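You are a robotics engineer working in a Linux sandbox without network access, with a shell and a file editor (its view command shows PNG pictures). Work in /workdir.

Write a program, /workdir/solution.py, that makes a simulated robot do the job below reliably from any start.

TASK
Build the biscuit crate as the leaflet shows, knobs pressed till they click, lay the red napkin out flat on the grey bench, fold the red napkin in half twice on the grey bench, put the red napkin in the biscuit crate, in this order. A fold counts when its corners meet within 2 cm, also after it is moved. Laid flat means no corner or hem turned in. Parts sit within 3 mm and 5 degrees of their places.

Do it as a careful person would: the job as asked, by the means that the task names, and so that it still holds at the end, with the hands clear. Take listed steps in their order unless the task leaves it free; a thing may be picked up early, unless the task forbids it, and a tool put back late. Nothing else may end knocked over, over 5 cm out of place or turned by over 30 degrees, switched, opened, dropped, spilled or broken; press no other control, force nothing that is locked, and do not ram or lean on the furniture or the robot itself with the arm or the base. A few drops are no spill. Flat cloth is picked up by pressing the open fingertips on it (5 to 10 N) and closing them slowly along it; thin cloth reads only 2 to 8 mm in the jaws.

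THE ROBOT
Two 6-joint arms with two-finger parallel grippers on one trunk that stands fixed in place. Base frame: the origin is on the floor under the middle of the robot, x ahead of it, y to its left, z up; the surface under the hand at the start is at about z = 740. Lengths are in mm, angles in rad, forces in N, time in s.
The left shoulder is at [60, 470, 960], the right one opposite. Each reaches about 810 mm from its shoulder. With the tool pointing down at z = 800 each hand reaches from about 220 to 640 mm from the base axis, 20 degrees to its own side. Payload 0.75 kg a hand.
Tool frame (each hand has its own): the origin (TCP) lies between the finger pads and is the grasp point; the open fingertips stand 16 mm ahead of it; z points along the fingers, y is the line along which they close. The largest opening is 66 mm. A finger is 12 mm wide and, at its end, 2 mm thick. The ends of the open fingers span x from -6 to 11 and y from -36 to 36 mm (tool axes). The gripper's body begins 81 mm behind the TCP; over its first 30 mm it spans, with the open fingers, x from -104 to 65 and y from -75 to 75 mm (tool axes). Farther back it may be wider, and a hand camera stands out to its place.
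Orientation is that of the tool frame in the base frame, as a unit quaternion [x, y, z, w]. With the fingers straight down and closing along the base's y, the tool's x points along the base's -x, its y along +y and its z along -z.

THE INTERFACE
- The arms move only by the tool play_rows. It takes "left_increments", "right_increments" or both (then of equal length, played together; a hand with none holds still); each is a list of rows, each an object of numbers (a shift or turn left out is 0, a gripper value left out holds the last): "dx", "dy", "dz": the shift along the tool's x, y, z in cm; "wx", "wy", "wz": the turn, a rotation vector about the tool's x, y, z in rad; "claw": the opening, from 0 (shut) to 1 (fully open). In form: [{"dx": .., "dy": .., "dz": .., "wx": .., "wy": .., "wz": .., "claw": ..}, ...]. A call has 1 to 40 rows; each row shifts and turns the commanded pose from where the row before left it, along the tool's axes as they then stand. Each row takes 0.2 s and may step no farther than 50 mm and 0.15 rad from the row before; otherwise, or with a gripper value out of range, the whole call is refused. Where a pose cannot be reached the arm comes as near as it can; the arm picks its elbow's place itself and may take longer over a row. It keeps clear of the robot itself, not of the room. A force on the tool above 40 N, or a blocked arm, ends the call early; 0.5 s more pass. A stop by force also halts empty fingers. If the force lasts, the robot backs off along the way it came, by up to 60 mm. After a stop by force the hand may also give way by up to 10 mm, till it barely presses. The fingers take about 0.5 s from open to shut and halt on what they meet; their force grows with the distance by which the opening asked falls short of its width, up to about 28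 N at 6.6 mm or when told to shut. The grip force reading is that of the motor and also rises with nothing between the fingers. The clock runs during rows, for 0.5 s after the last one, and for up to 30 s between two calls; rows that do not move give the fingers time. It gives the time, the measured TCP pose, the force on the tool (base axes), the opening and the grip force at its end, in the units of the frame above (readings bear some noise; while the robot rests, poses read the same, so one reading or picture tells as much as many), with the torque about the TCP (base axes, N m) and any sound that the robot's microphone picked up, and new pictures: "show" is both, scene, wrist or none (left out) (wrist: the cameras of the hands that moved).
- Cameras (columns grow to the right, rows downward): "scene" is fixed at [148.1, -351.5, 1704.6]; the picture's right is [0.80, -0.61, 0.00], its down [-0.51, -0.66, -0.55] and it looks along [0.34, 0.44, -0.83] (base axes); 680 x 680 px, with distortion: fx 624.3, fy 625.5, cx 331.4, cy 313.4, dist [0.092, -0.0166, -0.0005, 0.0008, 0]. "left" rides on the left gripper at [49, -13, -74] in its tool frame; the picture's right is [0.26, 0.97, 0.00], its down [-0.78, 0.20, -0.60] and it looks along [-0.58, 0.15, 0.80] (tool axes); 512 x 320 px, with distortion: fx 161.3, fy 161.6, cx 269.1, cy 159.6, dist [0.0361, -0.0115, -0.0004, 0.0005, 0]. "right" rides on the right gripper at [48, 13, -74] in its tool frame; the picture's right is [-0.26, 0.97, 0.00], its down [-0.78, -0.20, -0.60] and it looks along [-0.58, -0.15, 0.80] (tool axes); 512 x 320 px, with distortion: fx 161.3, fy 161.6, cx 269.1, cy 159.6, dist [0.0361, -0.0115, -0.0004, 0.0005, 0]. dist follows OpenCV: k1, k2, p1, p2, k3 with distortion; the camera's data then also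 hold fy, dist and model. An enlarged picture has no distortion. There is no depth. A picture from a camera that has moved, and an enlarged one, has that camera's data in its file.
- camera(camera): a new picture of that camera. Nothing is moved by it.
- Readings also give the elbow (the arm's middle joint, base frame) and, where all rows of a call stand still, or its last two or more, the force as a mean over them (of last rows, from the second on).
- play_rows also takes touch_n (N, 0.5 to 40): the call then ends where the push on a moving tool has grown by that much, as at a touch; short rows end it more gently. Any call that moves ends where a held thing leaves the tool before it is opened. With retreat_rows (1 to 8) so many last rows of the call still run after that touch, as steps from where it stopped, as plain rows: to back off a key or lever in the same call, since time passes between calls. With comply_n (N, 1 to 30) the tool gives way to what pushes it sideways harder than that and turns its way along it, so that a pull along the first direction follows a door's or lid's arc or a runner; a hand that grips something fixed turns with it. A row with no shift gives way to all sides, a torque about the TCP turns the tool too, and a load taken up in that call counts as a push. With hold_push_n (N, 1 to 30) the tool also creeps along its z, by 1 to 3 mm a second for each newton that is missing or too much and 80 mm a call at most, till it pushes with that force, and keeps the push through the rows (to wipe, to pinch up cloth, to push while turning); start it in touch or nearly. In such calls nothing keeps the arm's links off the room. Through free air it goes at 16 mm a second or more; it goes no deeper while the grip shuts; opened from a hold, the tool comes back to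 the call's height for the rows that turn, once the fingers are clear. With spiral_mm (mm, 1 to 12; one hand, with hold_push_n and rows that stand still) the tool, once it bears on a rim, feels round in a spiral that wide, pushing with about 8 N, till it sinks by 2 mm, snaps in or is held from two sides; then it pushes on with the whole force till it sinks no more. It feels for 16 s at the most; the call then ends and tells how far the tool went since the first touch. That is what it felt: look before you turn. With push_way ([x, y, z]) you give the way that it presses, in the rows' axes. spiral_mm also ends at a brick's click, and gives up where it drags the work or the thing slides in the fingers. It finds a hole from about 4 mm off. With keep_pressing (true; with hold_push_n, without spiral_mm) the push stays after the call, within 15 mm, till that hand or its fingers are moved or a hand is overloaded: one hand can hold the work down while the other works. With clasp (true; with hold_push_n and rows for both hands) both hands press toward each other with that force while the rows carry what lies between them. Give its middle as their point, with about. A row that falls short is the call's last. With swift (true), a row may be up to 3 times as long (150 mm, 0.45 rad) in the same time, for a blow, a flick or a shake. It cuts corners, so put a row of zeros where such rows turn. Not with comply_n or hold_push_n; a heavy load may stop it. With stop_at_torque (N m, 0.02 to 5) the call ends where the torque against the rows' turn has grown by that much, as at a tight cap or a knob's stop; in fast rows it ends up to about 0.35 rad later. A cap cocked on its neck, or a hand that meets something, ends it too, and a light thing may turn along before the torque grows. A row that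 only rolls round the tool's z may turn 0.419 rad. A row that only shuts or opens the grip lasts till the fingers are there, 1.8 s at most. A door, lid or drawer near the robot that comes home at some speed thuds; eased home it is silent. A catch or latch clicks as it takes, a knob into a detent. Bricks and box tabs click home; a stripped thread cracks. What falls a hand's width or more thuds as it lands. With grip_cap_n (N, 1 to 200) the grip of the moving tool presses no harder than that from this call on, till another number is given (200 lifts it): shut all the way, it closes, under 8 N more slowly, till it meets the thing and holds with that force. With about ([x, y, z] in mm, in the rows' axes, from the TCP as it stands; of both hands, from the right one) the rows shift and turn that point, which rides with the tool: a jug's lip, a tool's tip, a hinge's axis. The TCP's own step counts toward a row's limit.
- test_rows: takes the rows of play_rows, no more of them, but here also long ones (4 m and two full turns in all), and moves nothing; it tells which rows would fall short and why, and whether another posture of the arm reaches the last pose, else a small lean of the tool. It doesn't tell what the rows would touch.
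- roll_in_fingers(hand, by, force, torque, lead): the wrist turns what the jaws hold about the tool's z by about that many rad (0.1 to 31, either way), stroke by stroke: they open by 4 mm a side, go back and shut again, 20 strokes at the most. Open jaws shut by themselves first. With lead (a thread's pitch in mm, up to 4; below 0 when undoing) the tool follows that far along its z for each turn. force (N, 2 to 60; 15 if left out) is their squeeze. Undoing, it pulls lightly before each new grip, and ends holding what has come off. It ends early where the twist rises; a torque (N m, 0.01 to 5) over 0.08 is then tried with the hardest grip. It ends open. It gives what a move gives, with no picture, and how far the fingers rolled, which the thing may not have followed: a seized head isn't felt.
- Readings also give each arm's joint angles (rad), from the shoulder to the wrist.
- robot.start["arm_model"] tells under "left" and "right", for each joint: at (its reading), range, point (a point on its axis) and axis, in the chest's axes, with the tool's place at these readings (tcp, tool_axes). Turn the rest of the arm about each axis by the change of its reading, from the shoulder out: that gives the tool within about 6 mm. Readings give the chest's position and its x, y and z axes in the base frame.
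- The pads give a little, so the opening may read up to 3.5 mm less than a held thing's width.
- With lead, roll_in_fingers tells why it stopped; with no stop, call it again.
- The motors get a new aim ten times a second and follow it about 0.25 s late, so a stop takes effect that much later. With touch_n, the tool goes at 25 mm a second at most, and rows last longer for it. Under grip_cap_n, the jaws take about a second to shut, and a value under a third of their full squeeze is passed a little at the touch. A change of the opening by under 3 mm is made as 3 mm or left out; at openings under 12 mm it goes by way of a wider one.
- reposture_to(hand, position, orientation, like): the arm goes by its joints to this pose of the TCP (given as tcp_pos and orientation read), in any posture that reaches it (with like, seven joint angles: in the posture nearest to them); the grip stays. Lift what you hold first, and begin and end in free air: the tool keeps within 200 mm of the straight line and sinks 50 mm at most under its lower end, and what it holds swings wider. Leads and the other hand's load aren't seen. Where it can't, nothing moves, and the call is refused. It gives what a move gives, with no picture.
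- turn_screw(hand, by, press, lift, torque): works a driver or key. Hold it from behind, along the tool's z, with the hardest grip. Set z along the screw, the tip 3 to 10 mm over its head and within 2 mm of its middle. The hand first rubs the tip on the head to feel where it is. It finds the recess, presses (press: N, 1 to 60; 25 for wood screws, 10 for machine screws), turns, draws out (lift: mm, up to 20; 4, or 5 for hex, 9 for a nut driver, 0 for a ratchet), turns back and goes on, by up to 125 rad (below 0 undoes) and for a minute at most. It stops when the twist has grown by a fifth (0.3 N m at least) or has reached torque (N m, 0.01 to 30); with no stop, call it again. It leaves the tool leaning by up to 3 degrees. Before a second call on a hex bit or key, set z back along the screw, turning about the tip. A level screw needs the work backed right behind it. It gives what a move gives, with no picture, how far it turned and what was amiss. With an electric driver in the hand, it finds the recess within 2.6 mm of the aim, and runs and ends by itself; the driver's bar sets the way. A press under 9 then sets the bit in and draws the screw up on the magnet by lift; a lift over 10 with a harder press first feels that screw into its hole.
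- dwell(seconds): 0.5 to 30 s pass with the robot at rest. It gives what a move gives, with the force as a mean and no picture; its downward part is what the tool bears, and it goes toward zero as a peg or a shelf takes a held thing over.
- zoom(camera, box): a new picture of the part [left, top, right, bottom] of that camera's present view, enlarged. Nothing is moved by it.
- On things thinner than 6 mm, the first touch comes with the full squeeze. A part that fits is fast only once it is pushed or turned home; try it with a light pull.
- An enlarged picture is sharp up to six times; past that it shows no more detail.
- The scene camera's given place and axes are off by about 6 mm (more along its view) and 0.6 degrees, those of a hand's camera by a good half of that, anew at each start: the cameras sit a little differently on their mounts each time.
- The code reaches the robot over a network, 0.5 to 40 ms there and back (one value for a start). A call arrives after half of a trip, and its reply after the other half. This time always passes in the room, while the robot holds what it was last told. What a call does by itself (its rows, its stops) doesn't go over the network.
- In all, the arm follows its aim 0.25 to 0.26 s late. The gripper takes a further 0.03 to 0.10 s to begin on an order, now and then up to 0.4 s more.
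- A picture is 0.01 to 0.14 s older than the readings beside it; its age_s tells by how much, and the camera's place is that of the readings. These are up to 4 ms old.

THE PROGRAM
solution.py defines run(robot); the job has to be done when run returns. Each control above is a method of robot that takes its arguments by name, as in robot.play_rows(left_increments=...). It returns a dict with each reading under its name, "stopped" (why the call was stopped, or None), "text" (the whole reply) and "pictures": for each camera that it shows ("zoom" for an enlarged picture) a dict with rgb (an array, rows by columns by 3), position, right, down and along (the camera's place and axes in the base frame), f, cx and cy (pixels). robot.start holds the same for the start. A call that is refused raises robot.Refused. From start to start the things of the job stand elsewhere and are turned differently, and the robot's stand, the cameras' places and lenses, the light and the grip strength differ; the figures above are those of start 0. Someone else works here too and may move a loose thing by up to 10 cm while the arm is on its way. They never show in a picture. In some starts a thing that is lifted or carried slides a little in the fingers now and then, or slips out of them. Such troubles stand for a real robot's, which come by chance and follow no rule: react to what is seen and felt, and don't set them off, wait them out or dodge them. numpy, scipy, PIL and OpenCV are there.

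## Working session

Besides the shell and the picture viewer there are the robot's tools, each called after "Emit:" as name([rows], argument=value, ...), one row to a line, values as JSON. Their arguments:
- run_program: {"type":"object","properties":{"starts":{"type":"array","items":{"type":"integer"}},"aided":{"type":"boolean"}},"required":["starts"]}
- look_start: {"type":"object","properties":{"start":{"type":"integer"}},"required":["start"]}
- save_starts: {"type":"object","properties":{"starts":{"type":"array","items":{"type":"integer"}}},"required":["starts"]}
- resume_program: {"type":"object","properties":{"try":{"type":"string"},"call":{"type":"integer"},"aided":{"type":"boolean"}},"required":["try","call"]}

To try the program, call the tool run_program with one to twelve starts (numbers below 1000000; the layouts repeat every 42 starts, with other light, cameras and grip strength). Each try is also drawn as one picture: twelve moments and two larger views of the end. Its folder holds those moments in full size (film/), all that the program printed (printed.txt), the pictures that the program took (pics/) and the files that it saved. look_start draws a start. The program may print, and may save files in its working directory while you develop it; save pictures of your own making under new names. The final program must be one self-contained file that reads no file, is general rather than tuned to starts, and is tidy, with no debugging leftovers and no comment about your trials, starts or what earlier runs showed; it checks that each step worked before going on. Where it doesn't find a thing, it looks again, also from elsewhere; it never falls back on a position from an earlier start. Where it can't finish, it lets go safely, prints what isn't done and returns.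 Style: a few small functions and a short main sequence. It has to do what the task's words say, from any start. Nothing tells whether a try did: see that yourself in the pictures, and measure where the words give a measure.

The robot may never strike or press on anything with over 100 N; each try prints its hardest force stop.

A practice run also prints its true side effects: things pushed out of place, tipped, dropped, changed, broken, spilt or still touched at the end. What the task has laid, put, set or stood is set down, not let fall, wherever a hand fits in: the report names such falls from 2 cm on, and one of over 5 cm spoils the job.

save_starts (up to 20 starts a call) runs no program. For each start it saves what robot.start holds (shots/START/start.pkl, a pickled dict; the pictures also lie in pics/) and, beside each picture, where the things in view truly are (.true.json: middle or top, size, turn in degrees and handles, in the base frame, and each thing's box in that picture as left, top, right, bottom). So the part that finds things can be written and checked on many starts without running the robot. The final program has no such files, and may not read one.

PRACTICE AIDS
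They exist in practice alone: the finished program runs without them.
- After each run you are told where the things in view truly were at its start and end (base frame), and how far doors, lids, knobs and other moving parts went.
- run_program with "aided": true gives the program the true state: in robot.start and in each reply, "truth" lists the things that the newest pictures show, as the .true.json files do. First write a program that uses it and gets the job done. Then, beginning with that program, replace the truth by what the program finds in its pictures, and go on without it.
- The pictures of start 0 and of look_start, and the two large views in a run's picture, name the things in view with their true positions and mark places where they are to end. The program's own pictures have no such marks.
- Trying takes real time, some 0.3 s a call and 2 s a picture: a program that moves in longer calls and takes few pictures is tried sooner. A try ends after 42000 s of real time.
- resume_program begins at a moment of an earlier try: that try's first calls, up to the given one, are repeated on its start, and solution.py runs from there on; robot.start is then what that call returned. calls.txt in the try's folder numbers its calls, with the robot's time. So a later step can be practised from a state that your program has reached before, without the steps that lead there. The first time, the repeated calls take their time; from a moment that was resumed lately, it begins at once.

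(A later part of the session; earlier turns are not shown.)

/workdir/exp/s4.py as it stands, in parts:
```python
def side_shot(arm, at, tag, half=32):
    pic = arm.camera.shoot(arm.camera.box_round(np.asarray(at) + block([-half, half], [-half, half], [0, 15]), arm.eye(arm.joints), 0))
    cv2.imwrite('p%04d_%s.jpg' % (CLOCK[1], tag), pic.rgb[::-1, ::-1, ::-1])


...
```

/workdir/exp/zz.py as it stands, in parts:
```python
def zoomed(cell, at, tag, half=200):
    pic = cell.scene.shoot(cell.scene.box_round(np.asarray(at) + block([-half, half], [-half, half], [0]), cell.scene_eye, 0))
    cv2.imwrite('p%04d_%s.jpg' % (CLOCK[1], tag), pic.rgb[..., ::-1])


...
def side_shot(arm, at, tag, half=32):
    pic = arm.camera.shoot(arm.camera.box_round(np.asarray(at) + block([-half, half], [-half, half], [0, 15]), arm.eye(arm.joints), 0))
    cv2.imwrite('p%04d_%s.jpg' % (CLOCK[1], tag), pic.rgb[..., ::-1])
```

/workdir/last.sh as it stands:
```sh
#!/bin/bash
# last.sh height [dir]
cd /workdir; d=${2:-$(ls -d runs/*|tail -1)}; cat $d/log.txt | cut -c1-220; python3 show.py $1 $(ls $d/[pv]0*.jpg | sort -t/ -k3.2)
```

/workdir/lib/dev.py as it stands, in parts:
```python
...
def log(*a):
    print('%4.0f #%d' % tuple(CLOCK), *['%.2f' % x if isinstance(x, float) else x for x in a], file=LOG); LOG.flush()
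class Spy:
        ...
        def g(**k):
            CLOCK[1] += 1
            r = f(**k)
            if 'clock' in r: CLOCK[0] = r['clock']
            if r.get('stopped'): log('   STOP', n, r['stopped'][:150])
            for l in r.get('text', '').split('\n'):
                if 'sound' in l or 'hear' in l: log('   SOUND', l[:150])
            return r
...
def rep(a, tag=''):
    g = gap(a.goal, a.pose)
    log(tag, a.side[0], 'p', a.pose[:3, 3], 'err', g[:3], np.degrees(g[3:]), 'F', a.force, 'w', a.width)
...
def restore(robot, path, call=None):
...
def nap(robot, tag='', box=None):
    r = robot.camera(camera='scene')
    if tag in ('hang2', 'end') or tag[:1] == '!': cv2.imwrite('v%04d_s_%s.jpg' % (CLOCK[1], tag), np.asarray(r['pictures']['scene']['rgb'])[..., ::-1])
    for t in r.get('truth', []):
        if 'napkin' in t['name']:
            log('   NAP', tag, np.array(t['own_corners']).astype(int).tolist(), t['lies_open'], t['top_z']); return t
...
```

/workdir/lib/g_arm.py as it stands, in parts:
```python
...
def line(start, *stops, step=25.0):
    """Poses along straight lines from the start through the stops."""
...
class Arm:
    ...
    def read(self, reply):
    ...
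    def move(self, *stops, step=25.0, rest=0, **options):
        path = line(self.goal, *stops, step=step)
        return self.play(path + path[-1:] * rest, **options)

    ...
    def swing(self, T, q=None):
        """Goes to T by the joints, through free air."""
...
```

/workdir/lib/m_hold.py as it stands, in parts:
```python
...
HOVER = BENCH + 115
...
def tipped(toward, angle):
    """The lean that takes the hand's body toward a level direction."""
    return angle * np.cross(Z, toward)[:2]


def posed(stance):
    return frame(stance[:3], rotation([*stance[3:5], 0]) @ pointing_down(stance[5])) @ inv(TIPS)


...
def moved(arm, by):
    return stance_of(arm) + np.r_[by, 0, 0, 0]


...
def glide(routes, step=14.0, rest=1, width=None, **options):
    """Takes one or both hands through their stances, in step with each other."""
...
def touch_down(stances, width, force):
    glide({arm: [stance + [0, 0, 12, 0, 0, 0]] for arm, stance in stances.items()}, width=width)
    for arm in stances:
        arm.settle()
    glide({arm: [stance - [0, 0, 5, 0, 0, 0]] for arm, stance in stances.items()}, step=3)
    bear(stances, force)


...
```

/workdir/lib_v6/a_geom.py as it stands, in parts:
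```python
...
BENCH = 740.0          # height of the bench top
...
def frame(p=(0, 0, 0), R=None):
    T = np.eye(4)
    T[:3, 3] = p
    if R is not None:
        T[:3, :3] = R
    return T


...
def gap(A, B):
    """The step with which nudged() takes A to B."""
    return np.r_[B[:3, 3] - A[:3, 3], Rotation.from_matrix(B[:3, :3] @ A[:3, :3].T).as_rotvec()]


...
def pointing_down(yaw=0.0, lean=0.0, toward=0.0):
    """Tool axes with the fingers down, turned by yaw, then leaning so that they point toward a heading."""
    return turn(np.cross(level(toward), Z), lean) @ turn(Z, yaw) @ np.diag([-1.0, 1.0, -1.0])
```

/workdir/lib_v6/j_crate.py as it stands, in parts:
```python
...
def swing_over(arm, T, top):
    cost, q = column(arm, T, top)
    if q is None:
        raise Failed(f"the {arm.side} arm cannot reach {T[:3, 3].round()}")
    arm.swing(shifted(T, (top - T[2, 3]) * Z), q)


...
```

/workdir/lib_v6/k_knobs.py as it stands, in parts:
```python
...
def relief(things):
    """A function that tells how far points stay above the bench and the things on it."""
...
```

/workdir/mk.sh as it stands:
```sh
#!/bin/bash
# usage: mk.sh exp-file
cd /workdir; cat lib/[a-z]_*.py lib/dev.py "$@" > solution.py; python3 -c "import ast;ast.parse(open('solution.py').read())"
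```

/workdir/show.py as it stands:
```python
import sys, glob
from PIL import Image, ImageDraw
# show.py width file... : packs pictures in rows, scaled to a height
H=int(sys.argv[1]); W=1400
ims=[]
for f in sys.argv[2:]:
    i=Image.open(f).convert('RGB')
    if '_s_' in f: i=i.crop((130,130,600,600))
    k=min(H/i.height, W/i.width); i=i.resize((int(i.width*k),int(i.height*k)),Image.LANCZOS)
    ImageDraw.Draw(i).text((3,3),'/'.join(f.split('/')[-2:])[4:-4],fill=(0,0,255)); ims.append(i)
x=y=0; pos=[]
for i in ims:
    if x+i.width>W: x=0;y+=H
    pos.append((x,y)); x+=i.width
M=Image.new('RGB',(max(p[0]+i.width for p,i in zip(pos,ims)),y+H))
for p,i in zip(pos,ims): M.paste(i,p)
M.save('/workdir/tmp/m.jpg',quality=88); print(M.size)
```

View /workdir/tmp/m.jpg

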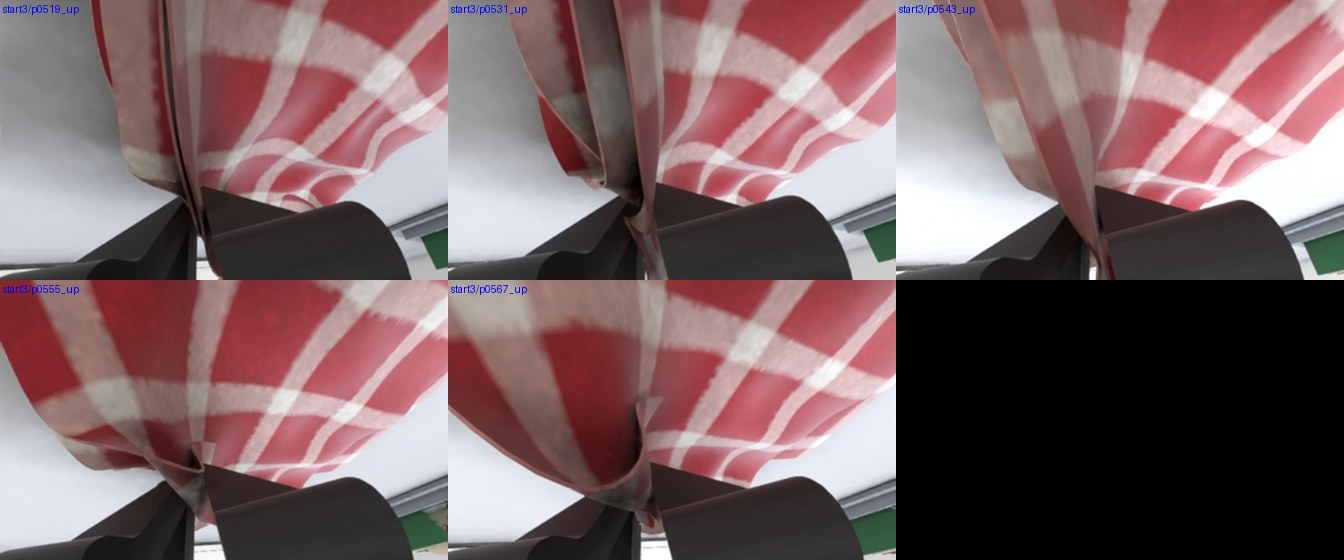

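```bash
cd /workdir && python3 - <<'E'
s=open('exp/s4.py').read()
open('exp/zz.py','a').write(s[:s.index('def run')].replace("pic.rgb[::-1, ::-1, ::-1]","pic.rgb[..., ::-1]"))
E
cat > exp/s8.py <<'E'


def run(robot):
    robot = Spy(robot)
    cell = restore(robot, '/workdir/runs/059_start3/strip.pkl'); L, R = cell.arms
    cell.room_over = relief(cell.things)
    stance = np.r_[375, 15, BENCH + 3, tipped(Y, 0.4), 45]
    swing_over(L, posed(stance), HOVER)
    touch_down({L: stance}, 0, 1.5)
    at = np.array([240, -70, BENCH - 3])
    R.swing(frame([235, -230, 880], pointing_down(0, 45, 90))); R.move(frame([235, -150, 790], pointing_down(0, 50, 90)), width=66); rep(R)
    for by in (-58, -10, -10, -12):
        glide({L: [moved(L, by * X)]}, 5); nap(robot); side_shot(R, at, 'side', 45)
    for lean, yaw, x in ((50, 90, 225), (50, 80, 225), (50, 70, 225), (50, 60, 225), (35, 45, 225), (35, 0, 225), (45, 0, 235)):
        T = frame([x, -110, 755], pointing_down(0, lean, yaw))
        path = line(R.aim, T); d = [gap(a, b) for a, b in zip([R.aim] + path, path)]
        rows = [dict(zip(("dx", "dy", "dz", "wx", "wy", "wz"), np.r_[g[:3] @ a[:3, :3] / 10, g[3:] @ a[:3, :3]].tolist())) for g, a in zip(d, [R.aim] + path)]
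        log(lean, yaw, x, robot.test_rows(right_increments=rows)['text'][:300])
    zoomed(cell, np.array([200, -50, 740]), 'top', 150)
E
./mk.sh exp/zz.py exp/s8.py
```

```text
(no output)
```

Emit:
resume_program(try="059_start3", call=476, aided=true)

```text
start 3: the program ran to its end; ended at 696 s after 27 calls; force stops 1, the hardest at 72 N; side effects: napkin is still touched; picture: runs/073_start3/film.png
truly, at the start (base frame, mm): crate base middle [493.0, 64.0, 779.0], turned -78.0 degrees; green fir side middle [475.0, 405.0, 773.0], turned 0.0 degrees; red star side middle [475.0, 370.0, 773.0], turned 0.0 degrees; cream arched side middle [475.0, 335.0, 784.0], turned 0.0 degrees; green fir side middle [475.0, 300.0, 773.0], turned 0.0 degrees; handle rail middle [475.0, 486.0, 781.0], turned 0.0 degrees; handle rail middle [475.0, 443.0, 781.0], turned 0.0 degrees; red corner knob middle [303.0, 489.0, 759.0], turned -78.0 degrees; red corner knob middle [277.0, 421.0, 752.0], turned 149.0 degrees; red corner knob middle [320.0, 347.0, 759.0], turned -102.0 degrees; red corner knob middle [268.0, 248.0, 750.0], turned -119.0 degrees; red napkin middle [428.0, -245.0, 756.0], its own corners [[388.0, -284.0, 741.0], [329.0, -239.0, 754.0], [415.0, -145.0, 741.0], [532.0, -329.0, 741.0]], 35% lying open; grey bench top [645.0, 30.0, 740.0], turned 90.0 degrees; biscuit crate top [493.0, 64.0, 749.0], turned -78.0 degrees; crate parts board middle [450.0, 390.0, 750.0], turned -90.0 degrees
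truly, at the end (base frame, mm): crate base middle [366.0, -367.0, 779.0], turned -87.0 degrees; green fir side middle [475.0, 405.0, 773.0], turned 0.0 degrees; red star side middle [475.0, 370.0, 773.0], turned 0.0 degrees; cream arched side middle [475.0, 335.0, 784.0], turned 0.0 degrees; green fir side middle [475.0, 300.0, 773.0], turned 0.0 degrees; handle rail middle [475.0, 486.0, 781.0], turned 0.0 degrees; handle rail middle [475.0, 443.0, 781.0], turned 0.0 degrees; red corner knob middle [303.0, 489.0, 759.0], turned -78.0 degrees; red corner knob middle [277.0, 421.0, 752.0], turned 149.0 degrees; red corner knob middle [320.0, 347.0, 759.0], turned -102.0 degrees; red corner knob middle [268.0, 248.0, 750.0], turned -119.0 degrees; red napkin middle [451.0, 17.0, 742.0], its own corners [[620.0, -42.0, 741.0], [295.0, -69.0, 751.0], [301.0, -74.0, 751.0], [625.0, -44.0, 750.0]], 50% lying open; grey bench top [645.0, 30.0, 740.0], turned 90.0 degrees; crate parts board middle [450.0, 390.0, 750.0], turned -90.0 degrees
```

```bash
cd /workdir && ./last.sh 280
```

```text
 688 #483    STOP play_rows stopped in row 5 (right hand): the force on the tool passed its limit at 72 N (the readings are from after the stop); the commanded pose is now the me
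 688 #483  r p [ 238.6 -158.8  825.9] err [0. 0. 0.] [0. 0. 0.] F [ 2.3  2.6 -2. ] w 66.00
 691 #485    NAP  [[620, -42, 741], [295, -69, 751], [301, -74, 751], [625, -44, 750]] 0.50 753.00
 693 #488    NAP  [[620, -42, 741], [295, -69, 751], [301, -74, 751], [625, -44, 750]] 0.50 753.00
 694 #491    NAP  [[620, -42, 741], [295, -69, 751], [301, -74, 751], [625, -44, 750]] 0.50 753.00
 696 #494    NAP  [[620, -42, 741], [295, -69, 751], [301, -74, 751], [625, -44, 750]] 0.50 753.00
 696 #496 50 90 225 right hand would fall short: row 4, 5 (row 4: the arm would meet the robot's body; short by 19.0 mm and 0.017 rad; no clear posture reaches the last pose from here; it does with the tool turned by [0.
 696 #497 50 80 225 right hand would fall short: row 3, 4, 5 (row 3: the arm would meet the robot's body; short by 5.0 mm and 0.0 rad; no clear posture reaches the last pose from here; it does with the tool turned by [-0
 696 #498 50 70 225 right hand would fall short: row 3, 4, 5 (row 3: the arm would meet the robot's body; short by 9.0 mm and 0.017 rad; no clear posture reaches the last pose from here; it does with the tool turned by [
 696 #499 50 60 225 right hand would fall short: row 3, 4, 5 (row 3: the arm would meet the robot's body; short by 13.0 mm and 0.052 rad; no clear posture reaches the last pose from here)
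 696 #500 35 45 225 right hand would fall short: row 5, 6, 7 (row 5: the arm would meet the robot's body; short by 15.0 mm and 0.087 rad; no clear posture reaches the last pose from here)
 696 #501 35 0 225 right hand would fall short: row 5, 6, 7, 8, 9, 10, 11 (row 5: joint 4 at its end (1 is at the shoulder); short by 4.0 mm and 0.052 rad; no clear posture reaches the last pose from here)
 696 #502 45 0 235 right hand would fall short: row 5, 6, 7, 8, 9, 10, 11, 12 (row 5: joint 4 at its end (1 is at the shoulder); short by 6.0 mm and 0.07 rad; no clear posture reaches the last pose from here)
(1344, 560)
```

View /workdir/tmp/m.jpg

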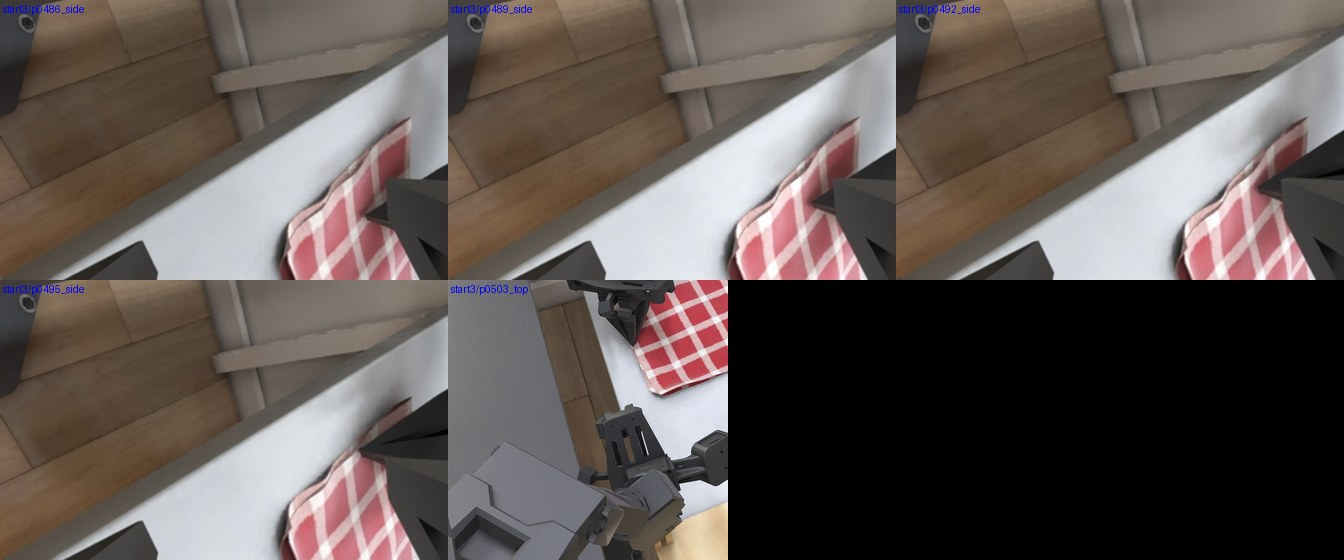

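```bash
cd /workdir && ls && wc -l lib/*.py exp/*.py && cat mk.sh
```

```text
exp
exp0.py
fake.py
last.sh
lastn.sh
lib
lib_v1
lib_v2
lib_v3
lib_v4
lib_v5
lib_v6
load.py
mk.sh
montage.py
pics
runs
shots
show.py
solution.py
start0
t1.py
t10.py
t11.py
t12.py
t13.py
t14.py
t15.py
t16.py
t17.py
t18.py
t19.py
t2.py
t20.py
t21.py
t22.py
t23.py
t24.py
t25.py
t3.py
t4.py
t5.py
t6.py
t7.py
t8.py
t9.py
tmp
    80 lib/a_geom.py
    38 lib/base0.py
    83 lib/c_eye.py
    65 lib/d_shape.py
   101 lib/dev.py
   178 lib/e_fit.py
    35 lib/f_parts.py
   234 lib/g_arm.py
    80 lib/h_cell.py
    28 lib/i_find.py
   209 lib/j_crate.py
   298 lib/k_knobs.py
   145 lib/l_napkin.py
   174 lib/m_hold.py
   155 lib/n_flat.py
   241 exp/cl.py
    89 exp/cl2.py
    22 exp/e1.py
    15 exp/e10.py
    37 exp/e2.py
    30 exp/e3.py
    36 exp/e4.py
    26 exp/e5.py
    44 exp/e6.py
    82 exp/e7.py
    91 exp/e8.py
    18 exp/e9.py
    15 exp/f1.py
    33 exp/f2.py
    68 exp/fp.py
    31 exp/fs.py
    41 exp/ft.py
     8 exp/g1.py
    47 exp/n1.py
    19 exp/n10.py
    29 exp/n11.py
    13 exp/n12.py
    19 exp/n13.py
    19 exp/n14.py
    20 exp/n2.py
    23 exp/n3.py
    44 exp/n4.py
    17 exp/n5.py
    39 exp/n6.py
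    25 exp/n7.py
    46 exp/n8.py
    19 exp/n9.py
    61 exp/prelude.py
    16 exp/r1.py
    18 exp/r2.py
    19 exp/r3.py
    22 exp/r4.py
    39 exp/s1.py
    36 exp/s2.py
    11 exp/s3.py
    26 exp/s4.py
    25 exp/s5.py
    16 exp/s6.py
    29 exp/s7.py
    19 exp/s8.py
    51 exp/z.py
    16 exp/z1.py
    58 exp/z2.py
    14 exp/z3.py
    48 exp/zz.py
  3733 total
#!/bin/bash
# usage: mk.sh exp-file
cd /workdir; cat lib/[a-z]_*.py lib/dev.py "$@" > solution.py; python3 -c "import ast;ast.parse(open('solution.py').read())"
```

```bash
cd /workdir && cat lib/a_geom.py lib/c_eye.py lib/g_arm.py lib/h_cell.py
```

```text
import itertools

import cv2
import numpy as np
from scipy import ndimage
from scipy.linalg import block_diag
from scipy.optimize import least_squares
from scipy.spatial import ConvexHull
from scipy.spatial.transform import Rotation

BENCH = 740.0          # height of the bench top
TIP = 16.0             # the fingertips stand this far ahead of the TCP
OPENING = 66.0
X, Y, Z = np.eye(3)


class Failed(Exception):
    """A step did not work."""


# ---------------------------------------------------------------- geometry

def unit(v):
    v = np.asarray(v, float)
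    return v / (np.linalg.norm(v, axis=-1, keepdims=True) + 1e-12)


def rotation(vector):
    return cv2.Rodrigues(np.asarray(vector, float))[0]


def turn(axis, degrees):
    return rotation(unit(axis) * np.radians(degrees))


def frame(p=(0, 0, 0), R=None):
    T = np.eye(4)
    T[:3, 3] = p
    if R is not None:
        T[:3, :3] = R
    return T


def inv(T):
    return frame(-T[:3, :3].T @ T[:3, 3], T[:3, :3].T)


def apply(T, points):
    return np.asarray(points, float) @ T[:3, :3].T + T[:3, 3]


def shifted(T, by):
    return frame(T[:3, 3] + by, T[:3, :3])


def nudged(T, step):
    """T shifted by step[:3] and turned about its own origin by step[3:], both in base axes."""
    return frame(T[:3, 3] + step[:3], rotation(step[3:]) @ T[:3, :3])


def gap(A, B):
    """The step with which nudged() takes A to B."""
    return np.r_[B[:3, 3] - A[:3, 3], Rotation.from_matrix(B[:3, :3] @ A[:3, :3].T).as_rotvec()]


def heading(v):
    return float(np.degrees(np.arctan2(v[1], v[0])))


def wrap(degrees, period=360.0):
    return (degrees + period / 2) % period - period / 2


def level(degrees):
    return turn(Z, degrees)[:, 0]


def pointing_down(yaw=0.0, lean=0.0, toward=0.0):
    """Tool axes with the fingers down, turned by yaw, then leaning so that they point toward a heading."""
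    return turn(np.cross(level(toward), Z), lean) @ turn(Z, yaw) @ np.diag([-1.0, 1.0, -1.0])


# ---------------------------------------------------------------- cameras

def ramp(values, low, high):
    return np.clip((values - low) / (high - low), 0, 1)


class Picture:
    """A picture and the pose of its camera (eye: x to the right, y down, z along the view)."""

    def __init__(self, data, white=(1.0, 1.0, 1.0)):
        self.rgb, self.white = np.asarray(data["rgb"]), white
        self.f, self.centre = float(data["f"]), np.array([data["cx"], data["cy"]], float)
        axes = np.column_stack([data["right"], data["down"], data["along"]])
        self.eye = frame(data["position"], Rotation.from_matrix(axes).as_matrix())
        self.size = np.array(self.rgb.shape[1::-1])
        self.smooth = cv2.GaussianBlur(self.rgb.astype(np.float32), (0, 0), 0.8)
        logs = np.log(self.smooth / np.float32(white) + 4)
        self.redness, self.warmth = logs[..., 0] - logs[..., 1], logs[..., 0] - logs[..., 2]
        self.known = {}

    def likeness(self, colour):
        """For each pixel, from 0 to 1, how much it looks like a part of this colour."""
        if colour not in self.known:
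            red, warm, light = self.redness, self.warmth, self.smooth.max(2)
            self.known[colour] = {
                "red": lambda: ramp(red, 0.35, 0.6) * ramp(warm - red, 0.35, 0.2),
                "pink": lambda: ramp(red, 0.06, 0.14) * ramp(warm - red, 0.3, 0.2),
                "green": lambda: ramp(-red, 0.12, 0.3),
                "wood": lambda: ramp(warm, 0.12, 0.28) * ramp(red, 0.45, 0.33) * ramp(red, -0.05, 0.0),
                "cream": lambda: ramp(warm, 0.04, 0.12) * ramp(warm, 0.5, 0.32) * ramp(red, 0.17, 0.09) * ramp(red, -0.1, -0.04),
                "brown": lambda: ramp(red, 0.17, 0.28) * ramp(red, 0.75, 0.6) * ramp(warm - red, 0.03, 0.1),
                "robot": lambda: ramp(light, 70, 45) * ramp(np.abs(warm) + np.abs(red), 0.3, 0.15),
            }[colour]().astype(np.float32)
        return self.known[colour]

    def project(self, points, eye):
        local = apply(inv(eye), points)
        return self.centre + self.f * local[..., :2] / np.maximum(local[..., 2:], 1.0)

    def rays(self, pixels, eye):
        flat = (np.asarray(pixels, float) - self.centre) / self.f
        return unit(np.concatenate([flat, np.ones_like(flat[..., :1])], -1)) @ eye[:3, :3].T

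    def on_level(self, pixels, eye, height):
        """Where the rays through the pixels meet a level plane."""
        rays = self.rays(pixels, eye)
        return eye[:3, 3] + rays * ((height - eye[2, 3]) / np.minimum(rays[..., 2:], -1e-3))

    def bench_colour(self):
        """The colour cast, taken from the grey bench."""
        grid = np.mgrid[:self.size[0]:4, :self.size[1]:4].reshape(2, -1).T
        spots, at = self.on_level(grid, self.eye, BENCH), (grid[:, 1], grid[:, 0])
        grey = (np.abs(self.redness[at]) < 0.15) & (np.abs(self.warmth[at] - 0.05) < 0.25) & (self.smooth[at].min(1) > 75)
        on_bench = grey & np.all(np.abs(spots[:, :2] - [620, 50]) < [330, 520], axis=1)
        colours = self.smooth[at][on_bench if on_bench.sum() > 100 else grey]
        return np.median(colours / colours[:, 1:2], axis=0)


class Camera:
    """One of the three cameras; it takes enlarged pictures, which have no distortion."""

    def __init__(self, robot, name):
        data = robot.start["pictures"][name]
        self.robot, self.name, self.dist = robot, name, data.get("dist", [0, 0])
        self.first = Picture(data)
        self.white = self.first.bench_colour()

    def shoot(self, box=None):
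        box = (0, 0, *self.first.size) if box is None else box
        return Picture(self.robot.zoom(camera=self.name, box=[int(v) for v in box])["pictures"]["zoom"], self.white)

    def box_round(self, points, eye, margin=0.15):
        """The box in the camera's view, of the view's own shape, that holds the points."""
        local, size = apply(inv(eye), points), self.first.size
        flat = local[:, :2] / np.maximum(local[:, 2:], 1.0)
        r2 = np.minimum((flat ** 2).sum(1, keepdims=True), 4)
        pixels = self.first.centre + self.first.f * flat * (1 + self.dist[0] * r2 + self.dist[1] * r2 ** 2)
        pixels = np.clip(pixels, 0, size)
        half = np.clip((np.ptp(pixels, axis=0) / size).max() * (1 + 2 * margin), 1 / 6.5, 1) * size / 2
        middle = np.clip((pixels.min(0) + pixels.max(0)) / 2, half, size - half)
        return np.r_[middle - half, middle + half].round()


# ---------------------------------------------------------------- arms

UPPER, FOREARM, HAND, ELBOW_OFFSET = 305.85, 300.0, 199.8, 0.196
FLANGE = np.array([[0.0, 0, 1], [0, 1, 0], [-1, 0, 0]])
LIMITS = np.array([[-2.9, 2.9], [-1.7, 1.19], [0.5, 2.9], [-2.9, 2.9], [-1.65, 2.05], [-2.9, 2.9]])
EASY = np.array([0, 0, 0, 0, 1.0, 0])
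STIFFNESS = np.array([200, 200, 200, 60, 60, 60]) * 1e3      # N mm / rad
HAND_BOXES = (((-26, 26), (-79, 79), (-98, -70)), ((20, 69), (-35, 35), (-95, -64)),      # the hand's body in tool axes, with a margin
              ((-122, -22), (-28, 28), (-140, -88)), ((-45, 45), (-45, 45), (-250, -98)))
HAND_CORNERS = np.vstack([block(*box) for box in HAND_BOXES])


def links(q):
    """Elbow, wrist and tool pose at the joint angles q, from the shoulder."""
    waist = rotation(q[0] * Z)
    fore = waist @ rotation((q[1] + q[2] - np.pi / 2) * Y) @ rotation(q[3] * X)
    R = fore @ rotation(q[4] * Y) @ rotation(q[5] * X) @ FLANGE
    elbow = UPPER * waist @ [np.sin(q[1] + ELBOW_OFFSET), 0, np.cos(q[1] + ELBOW_OFFSET)]
    wrist = elbow + FOREARM * fore[:, 0]
    return elbow, wrist, frame(wrist + HAND * R[:, 2], R)


def angles(T, near):
    """Joint angles for a tool pose (from the shoulder), the wrist's as near as can be to `near`."""
    w = T[:3, 3] - HAND * T[:3, 2]
    span = np.linalg.norm(w)
    bend = np.arccos(np.clip((span ** 2 - UPPER ** 2 - FOREARM ** 2) / (2 * UPPER * FOREARM), -1, 1))
    q = [np.arctan2(w[1], w[0]),
         np.arccos(w[2] / span) - np.arctan2(FOREARM * np.sin(bend), UPPER + FOREARM * np.cos(bend)) - ELBOW_OFFSET,
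         bend + ELBOW_OFFSET]
    rest = (rotation(q[0] * Z) @ rotation((q[1] + q[2] - np.pi / 2) * Y)).T @ T[:3, :3] @ FLANGE.T
    a, b, c = np.arctan2(rest[1, 0], -rest[2, 0]), np.arccos(np.clip(rest[0, 0], -1, 1)), np.arctan2(rest[0, 1], rest[0, 2])
    wrists = [near[3:] + wrap(np.array(v) - near[3:], 2 * np.pi) for v in ((a, b, c), (a + np.pi, -b, c + np.pi))]
    return np.r_[q, min(wrists, key=lambda v: np.abs(v - near[3:]) @ [1, 1, 0.3])]


def lags(q):
    """How far friction and weight hold each joint back while its reading rises, and while it falls."""
    lifting = 0.65 + 0.004 * np.hypot(*links(q)[1][:2])
    return np.radians([[-0.12, 0.25, 0.0, -0.15, -0.25, -0.15], [0.12, lifting, 0.7, 0.15, 0.25, 0.15]])


def line(start, *stops, step=25.0):
    """Poses along straight lines from the start through the stops."""
    path = [start]
    for T in stops:
        A, d = path[-1], gap(path[-1], T)
        n = int(np.ceil(max(np.linalg.norm(d[:3]) / step, np.linalg.norm(d[3:]) / min(0.1, step / 150), 0.5)))
        path += [nudged(A, d * (i + 1) / n) for i in range(n)]
    return path[1:]


class Arm:
    """One arm. pose is where the tool truly is, goal where it was last sent, aim what the motors were told for that."""

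    def __init__(self, robot, side):
        self.robot, self.side, self.camera = robot, side, Camera(robot, side)
        self.signs = np.array([-1, 1, 1, -1, 1, -1]) if side == "left" else np.ones(6)
        self.shoulder = np.add(robot.start["chest position"], robot.start["arm_model"][side]["point"][1])
        self.errors = np.zeros(15)       # of the joints' zeros, of the shoulder's place, and of the camera's mount
        self.sightings, self.clicks = [], 0
        self.read(robot.start)
        self.goal, self.q, self.aim, self.way = self.pose, self.joints, self.told(self.joints), np.ones(6)
        self.at, self.trim = self.joints, np.zeros(6)
        self.wall = 618.0                # the room's left wall lies beyond this
        self.mount = inv(self.aim) @ self.camera.first.eye

    def read(self, reply):
        get = lambda name: np.array(reply[f"{self.side}_{name}"], float)
        told = frame(get("tcp_pos") - self.shoulder, Rotation.from_quat(get("orientation")).as_matrix())
        self.joints = angles(told, np.delete(get("joint angles"), 2) * self.signs)
        self.width, self.force = float(get("width")), get("wrist_force")
        self.stopped = reply["stopped"]
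        self.clicks += any(line.startswith("heard") and ("snap" in line or "click" in line) for line in reply["text"].splitlines())
        self.torque = get("torque"); self.squeeze = float(get("grasp_force"))

    @property
    def pose(self):
        return self.forward(self.joints, self.errors)

    def told(self, q):
        return shifted(links(q)[2], self.shoulder)

    def forward(self, q, errors):
        return shifted(links(q + errors[:6])[2], self.shoulder + errors[6:9])

    def posture(self, T, near=EASY):
        """The joint readings at which the tool truly is at T; None where it is out of reach."""
        q = angles(shifted(T, -self.shoulder - self.errors[6:9]), near) - self.errors[:6]
        clear = (HAND_CORNERS @ T[1, :3]).max() + T[1, 3] < self.wall
        return q if clear and np.all(q > LIMITS[:, 0]) and np.all(q < LIMITS[:, 1]) else None

    def postures(self, path, q):
        """The joint readings along a path that begins next to q; None where the arm cannot follow it."""
        found = [q]
        for T in path:
            found.append(self.posture(T, found[-1]))
            if found[-1] is None or np.abs(found[-1] - found[-2]).max() > 0.6:
                return None
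        return found[1:]

    # the camera on the hand

    def joints_of(self, picture):
        return angles(shifted(picture.eye @ inv(self.mount), -self.shoulder), self.joints)

    def eye(self, q, errors=None):
        errors = self.errors if errors is None else errors
        return self.forward(q, errors) @ nudged(self.mount, errors[9:])

    def learn(self, q, eye):
        """Takes in where the camera was found to be at these joint readings, and works out the arm's errors anew."""
        noise = eye.doubt + np.diag(np.repeat([0.3, 0.001], 3)) ** 2
        self.sightings.append((q, eye.T, np.linalg.cholesky(np.linalg.inv(noise)).T))
        usual = np.r_[np.radians([1, 0.7, 0.7, 3, 3, 3]), 5, 5, 3, 4, 4, 4, np.radians([0.35] * 3)]
        misses = lambda x: np.concatenate([x] + [w @ gap(self.eye(q, x * usual), T) for q, T, w in self.sightings])
        self.errors = least_squares(misses, self.errors / usual, loss="soft_l1", f_scale=3).x * usual

    # moving

    def aim_for(self, q, lead=True):
        """What to tell the motors for these readings."""
        if lead:
            moves = np.abs(q - self.at) > 0.0015
            self.way, self.at = np.where(moves, np.sign(q - self.at), self.way), np.where(moves, q, self.at)
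        self.q = q
        return self.told(q - np.where(self.way > 0, *lags(q)) + self.trim)

    def aims(self, path, lead):
        postures = self.postures(path, self.q)
        if postures is None:
            raise Failed(f"the {self.side} arm cannot reach {path[-1][:3, 3].round()}")
        return [self.aim] + [self.aim_for(q, lead) for q in postures]

    def took(self, reply, path, aims, exact):
        """Notes a reply. After a stop, or a push that the robot made by itself, the aim is about where the tool is."""
        self.read(reply)
        self.goal, self.aim = path[-1], aims[-1]
        if self.stopped or not exact:
            self.goal, self.q, self.aim, self.trim = self.pose, self.joints, self.told(self.joints - lags(self.joints).mean(0)), np.zeros(6)
        self.at = np.where(np.abs(self.joints - self.at) > 0.009, self.joints, self.at)

    def play(self, path, width=None, lead=True, **options):
        return play({self: path}, width, lead, **options)

    def move(self, *stops, step=25.0, rest=0, **options):
        path = line(self.goal, *stops, step=step)
        return self.play(path + path[-1:] * rest, **options)

    def grip(self, width, rows=3, **options):
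        self.play([self.goal] * rows, width, **options)

    def settle(self):
        """Reads the arm anew, and from now on allows for what its joints have fallen short by."""
        self.read(self.robot.dwell(seconds=0.5))
        self.trim += 0.5 * np.clip(self.q - self.joints, -0.008, 0.008)

    def relax(self, rows=2):
        """Stops pushing on whatever the tool touches."""
        self.play(line(self.goal, self.pose, step=6) + [self.pose] * rows, lead=False)

    def leaning(self, force):
        """The aim at which the tool, which rests on something, pushes on it with this force."""
        slopes = np.array([gap(links(self.q)[2], links(self.q + 1e-4 * d)[2])[:3] / 1e-4 for d in np.eye(6)])
        self.trim = slopes @ force / STIFFNESS
        return self.aim_for(self.q, False)

    def lean_on(self, force):
        aims = [self.aim] + line(self.aim, self.leaning(force), step=2.5)
        return send({self: [self.goal]}, {self: aims + aims[-1:]})

    def rise(self, height, **options):
        self.move(shifted(self.goal, max(height - self.goal[2, 3], 0) * Z), **options)

    def off_wall(self, T, q):
        """A pose next to T with room for the hand to turn, and its posture; None if T has that room."""
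        short = max(T[1, 3], (T[:3, 3] - HAND * T[:3, 2])[1]) + 135 - self.wall
        postures = self.postures(line(T, shifted(T, -short * Y)), q) if short > 0 else None
        return postures and (shifted(T, -short * Y), postures[-1])

    def swing(self, T, q=None):
        """Goes to T by the joints, through free air."""
        q = self.posture(T) if q is None else q
        if q is None:
            raise Failed(f"the {self.side} arm cannot reach {T[:3, 3].round()}")
        leaving, coming = self.off_wall(self.goal, self.q), self.off_wall(T, q)
        if leaving:
            self.move(leaving[0])
        self.reposture(*(coming or (T, q)))
        if coming:
            self.move(T)

    def reposture(self, T, q, splits=2):
        """One move by the joints, or several where the robot finds no way at once."""
        self.trim = np.zeros(6)
        aim = self.aim_for(q)
        try:
            self.took(self.robot.reposture_to(
                hand=self.side, position=aim[:3, 3].tolist(), orientation=Rotation.from_matrix(aim[:3, :3]).as_quat().tolist(),
                like=np.insert(q * self.signs, 2, 0).tolist()), [T], [aim], True)
        except self.robot.Refused:
            log('   REFUSED swing', self.side, self.joints, q)
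            if not splits:
                raise Failed(f"the {self.side} arm finds no way to {T[:3, 3].round()}")
            self.at, middle = self.joints, (self.joints + q) / 2 - [0, 0.12, 0, 0, 0, 0]
            self.reposture(self.forward(middle, self.errors), middle, splits - 1)
            self.reposture(T, q, splits - 1)


def play(paths, width=None, lead=True, **options):
    """Plays a path for one arm, or equally long ones for both. True if it ran to its end."""
    return send(paths, {arm: arm.aims(path, lead) for arm, path in paths.items()}, width, **options)


def send(paths, aims, width=None, **options):
    count = len(next(iter(aims.values()))) - 1
    rows = {arm: [] for arm in paths}
    for i, opening in enumerate(np.broadcast_to(width, count)):
        steps = {arm: gap(poses[i], poses[i + 1]) for arm, poses in aims.items()}
        parts = int(max(max(np.linalg.norm(d[:3]) / 48, np.linalg.norm(d[3:]) / 0.145) for d in steps.values())) + 1
        for (arm, d), k in itertools.product(steps.items(), range(parts)):
            axes = nudged(aims[arm][i], d * k / parts)[:3, :3]
            row = dict(zip(("dx", "dy", "dz", "wx", "wy", "wz"), (np.r_[d[:3] @ axes / 10, d[3:] @ axes] / parts).tolist()))
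            rows[arm].append(row if opening is None else dict(row, claw=float(opening) / OPENING))
    first = next(iter(paths))
    for i in range(0, len(rows[first]), 40):
        reply = first.robot.play_rows(**{arm.side + "_increments": rows[arm][i:i + 40] for arm in paths}, **options)
        if reply["stopped"]:
            break
    for arm, path in paths.items():
        arm.took(reply, path, aims[arm], "hold_push_n" not in options)
    return not reply["stopped"]


# ---------------------------------------------------------------- looking

CLOSE = (3, 1.5, 0.8, 0.6)               # how far (mm) the rounds of a fit look for an edge
NEAR = (8, 5) + CLOSE
FAR = (30, 20, 12) + NEAR


class Cell:
    """The robot, and what is known of the things on the bench."""

    def __init__(self, robot):
        self.robot = robot
        self.arms = self.left, self.right = Arm(robot, "left"), Arm(robot, "right")
        self.scene = Camera(robot, "scene")
        self.scene_eye = self.scene.first.eye
        self.things, self.base, self.rack = [], None, None
        self.watcher = self.right        # the arm whose camera is on the crate
        self.chance = np.random.default_rng(0)     # varies the way of a renewed attempt
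        self.built = {}                  # the parts on the base, each with its place in the base's frame

    def place_crate(self, T):
        self.base.T = T
        for part, place in self.built.items():
            part.T = T @ place

    def views(self, regions, arms=(), scene=True, trust=1.0):
        """Enlarged pictures of each region (a set of points), each with a Guess of its camera."""
        views = []
        if scene:
            eye = Guess(self.scene_eye, None, 0.3 * trust, 0.02 * trust)
            views += [(self.scene.shoot(self.scene.box_round(points, eye.T)), eye) for points in regions]
        for arm in arms:
            pictures = [arm.camera.shoot(arm.camera.box_round(points, arm.eye(arm.joints))) for points in regions]
            eye = Guess(arm.eye(arm.joints_of(pictures[len(pictures) // 2])), None, trust, 0.15 * trust)
            views += [(picture, eye) for picture in pictures]
        return views

    def fit(self, views, things, reaches=NEAR):
        fit(views, things, [t for t in self.things if t not in things], reaches)


def aimed(arm, target, distance, bearing, elevation, roll=0.0, off=25.0):
    """The tool pose from which the hand's camera sees the target clear of the fingers."""
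    sight = -(np.cos(np.radians(elevation)) * level(bearing) + np.sin(np.radians(elevation)) * Z)
    right = unit(np.cross(Z, sight))
    axes = np.column_stack([right, np.cross(sight, right), sight]) @ turn(Z, roll) @ turn(X, -off)
    return frame(target - distance * sight, axes) @ inv(arm.mount)


def park(*arms):
    for arm in arms:
        T = frame([250, 470 if arm.side == "left" else -450, 1020], pointing_down())
        if not np.allclose(arm.goal, T):
            arm.swing(T)


def calibrate(cell, arm, base):
    """Finds the errors of an arm's readings by looking at the crate's base from several sides."""
    side = 1 if arm.side == "left" else -1
    for distance, turned, elevation, roll in ((300, 0, 55, 0), (260, 35, 65, 50), (300, -30, 45, -40), (240, 20, 80, -50),
                                              (360, 30, 40, 10), (260, -15, 60, 60), (330, 0, 70, 0)):
        target = base.T[:3, 3] + 30 * Z
        T = aimed(arm, target, distance, heading(arm.shoulder - target) + side * turned, elevation, side * roll)
        if arm.posture(T) is None:
            continue
        arm.swing(T)
        arm.grip(OPENING, 1)
        base.expect(base.T)
        picture = arm.camera.shoot()
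        eye = Guess(arm.eye(arm.joints_of(picture)), None, 10, 4)
        cell.fit([(picture, eye)], [base], (30,) + FAR)
        pictures = [arm.camera.shoot(arm.camera.box_round(apply(base.T, block(xs, ys, [0, 80])), eye.T, 0))
                    for xs in ((-140, -40), (40, 140)) for ys in ((-140, -40), (40, 140))]
        cell.fit([(picture, eye) for picture in pictures], [base], CLOSE)
        log('cal', arm.side, base.matched, base.seen, gap(eye.prior, eye.T)[:3], np.degrees(gap(eye.prior, eye.T)[3:]))
        if base.share > 0.45:
            arm.learn(arm.joints_of(pictures[2]), eye)
    log('errors', np.degrees(arm.errors[:6]), arm.errors[6:12])
```

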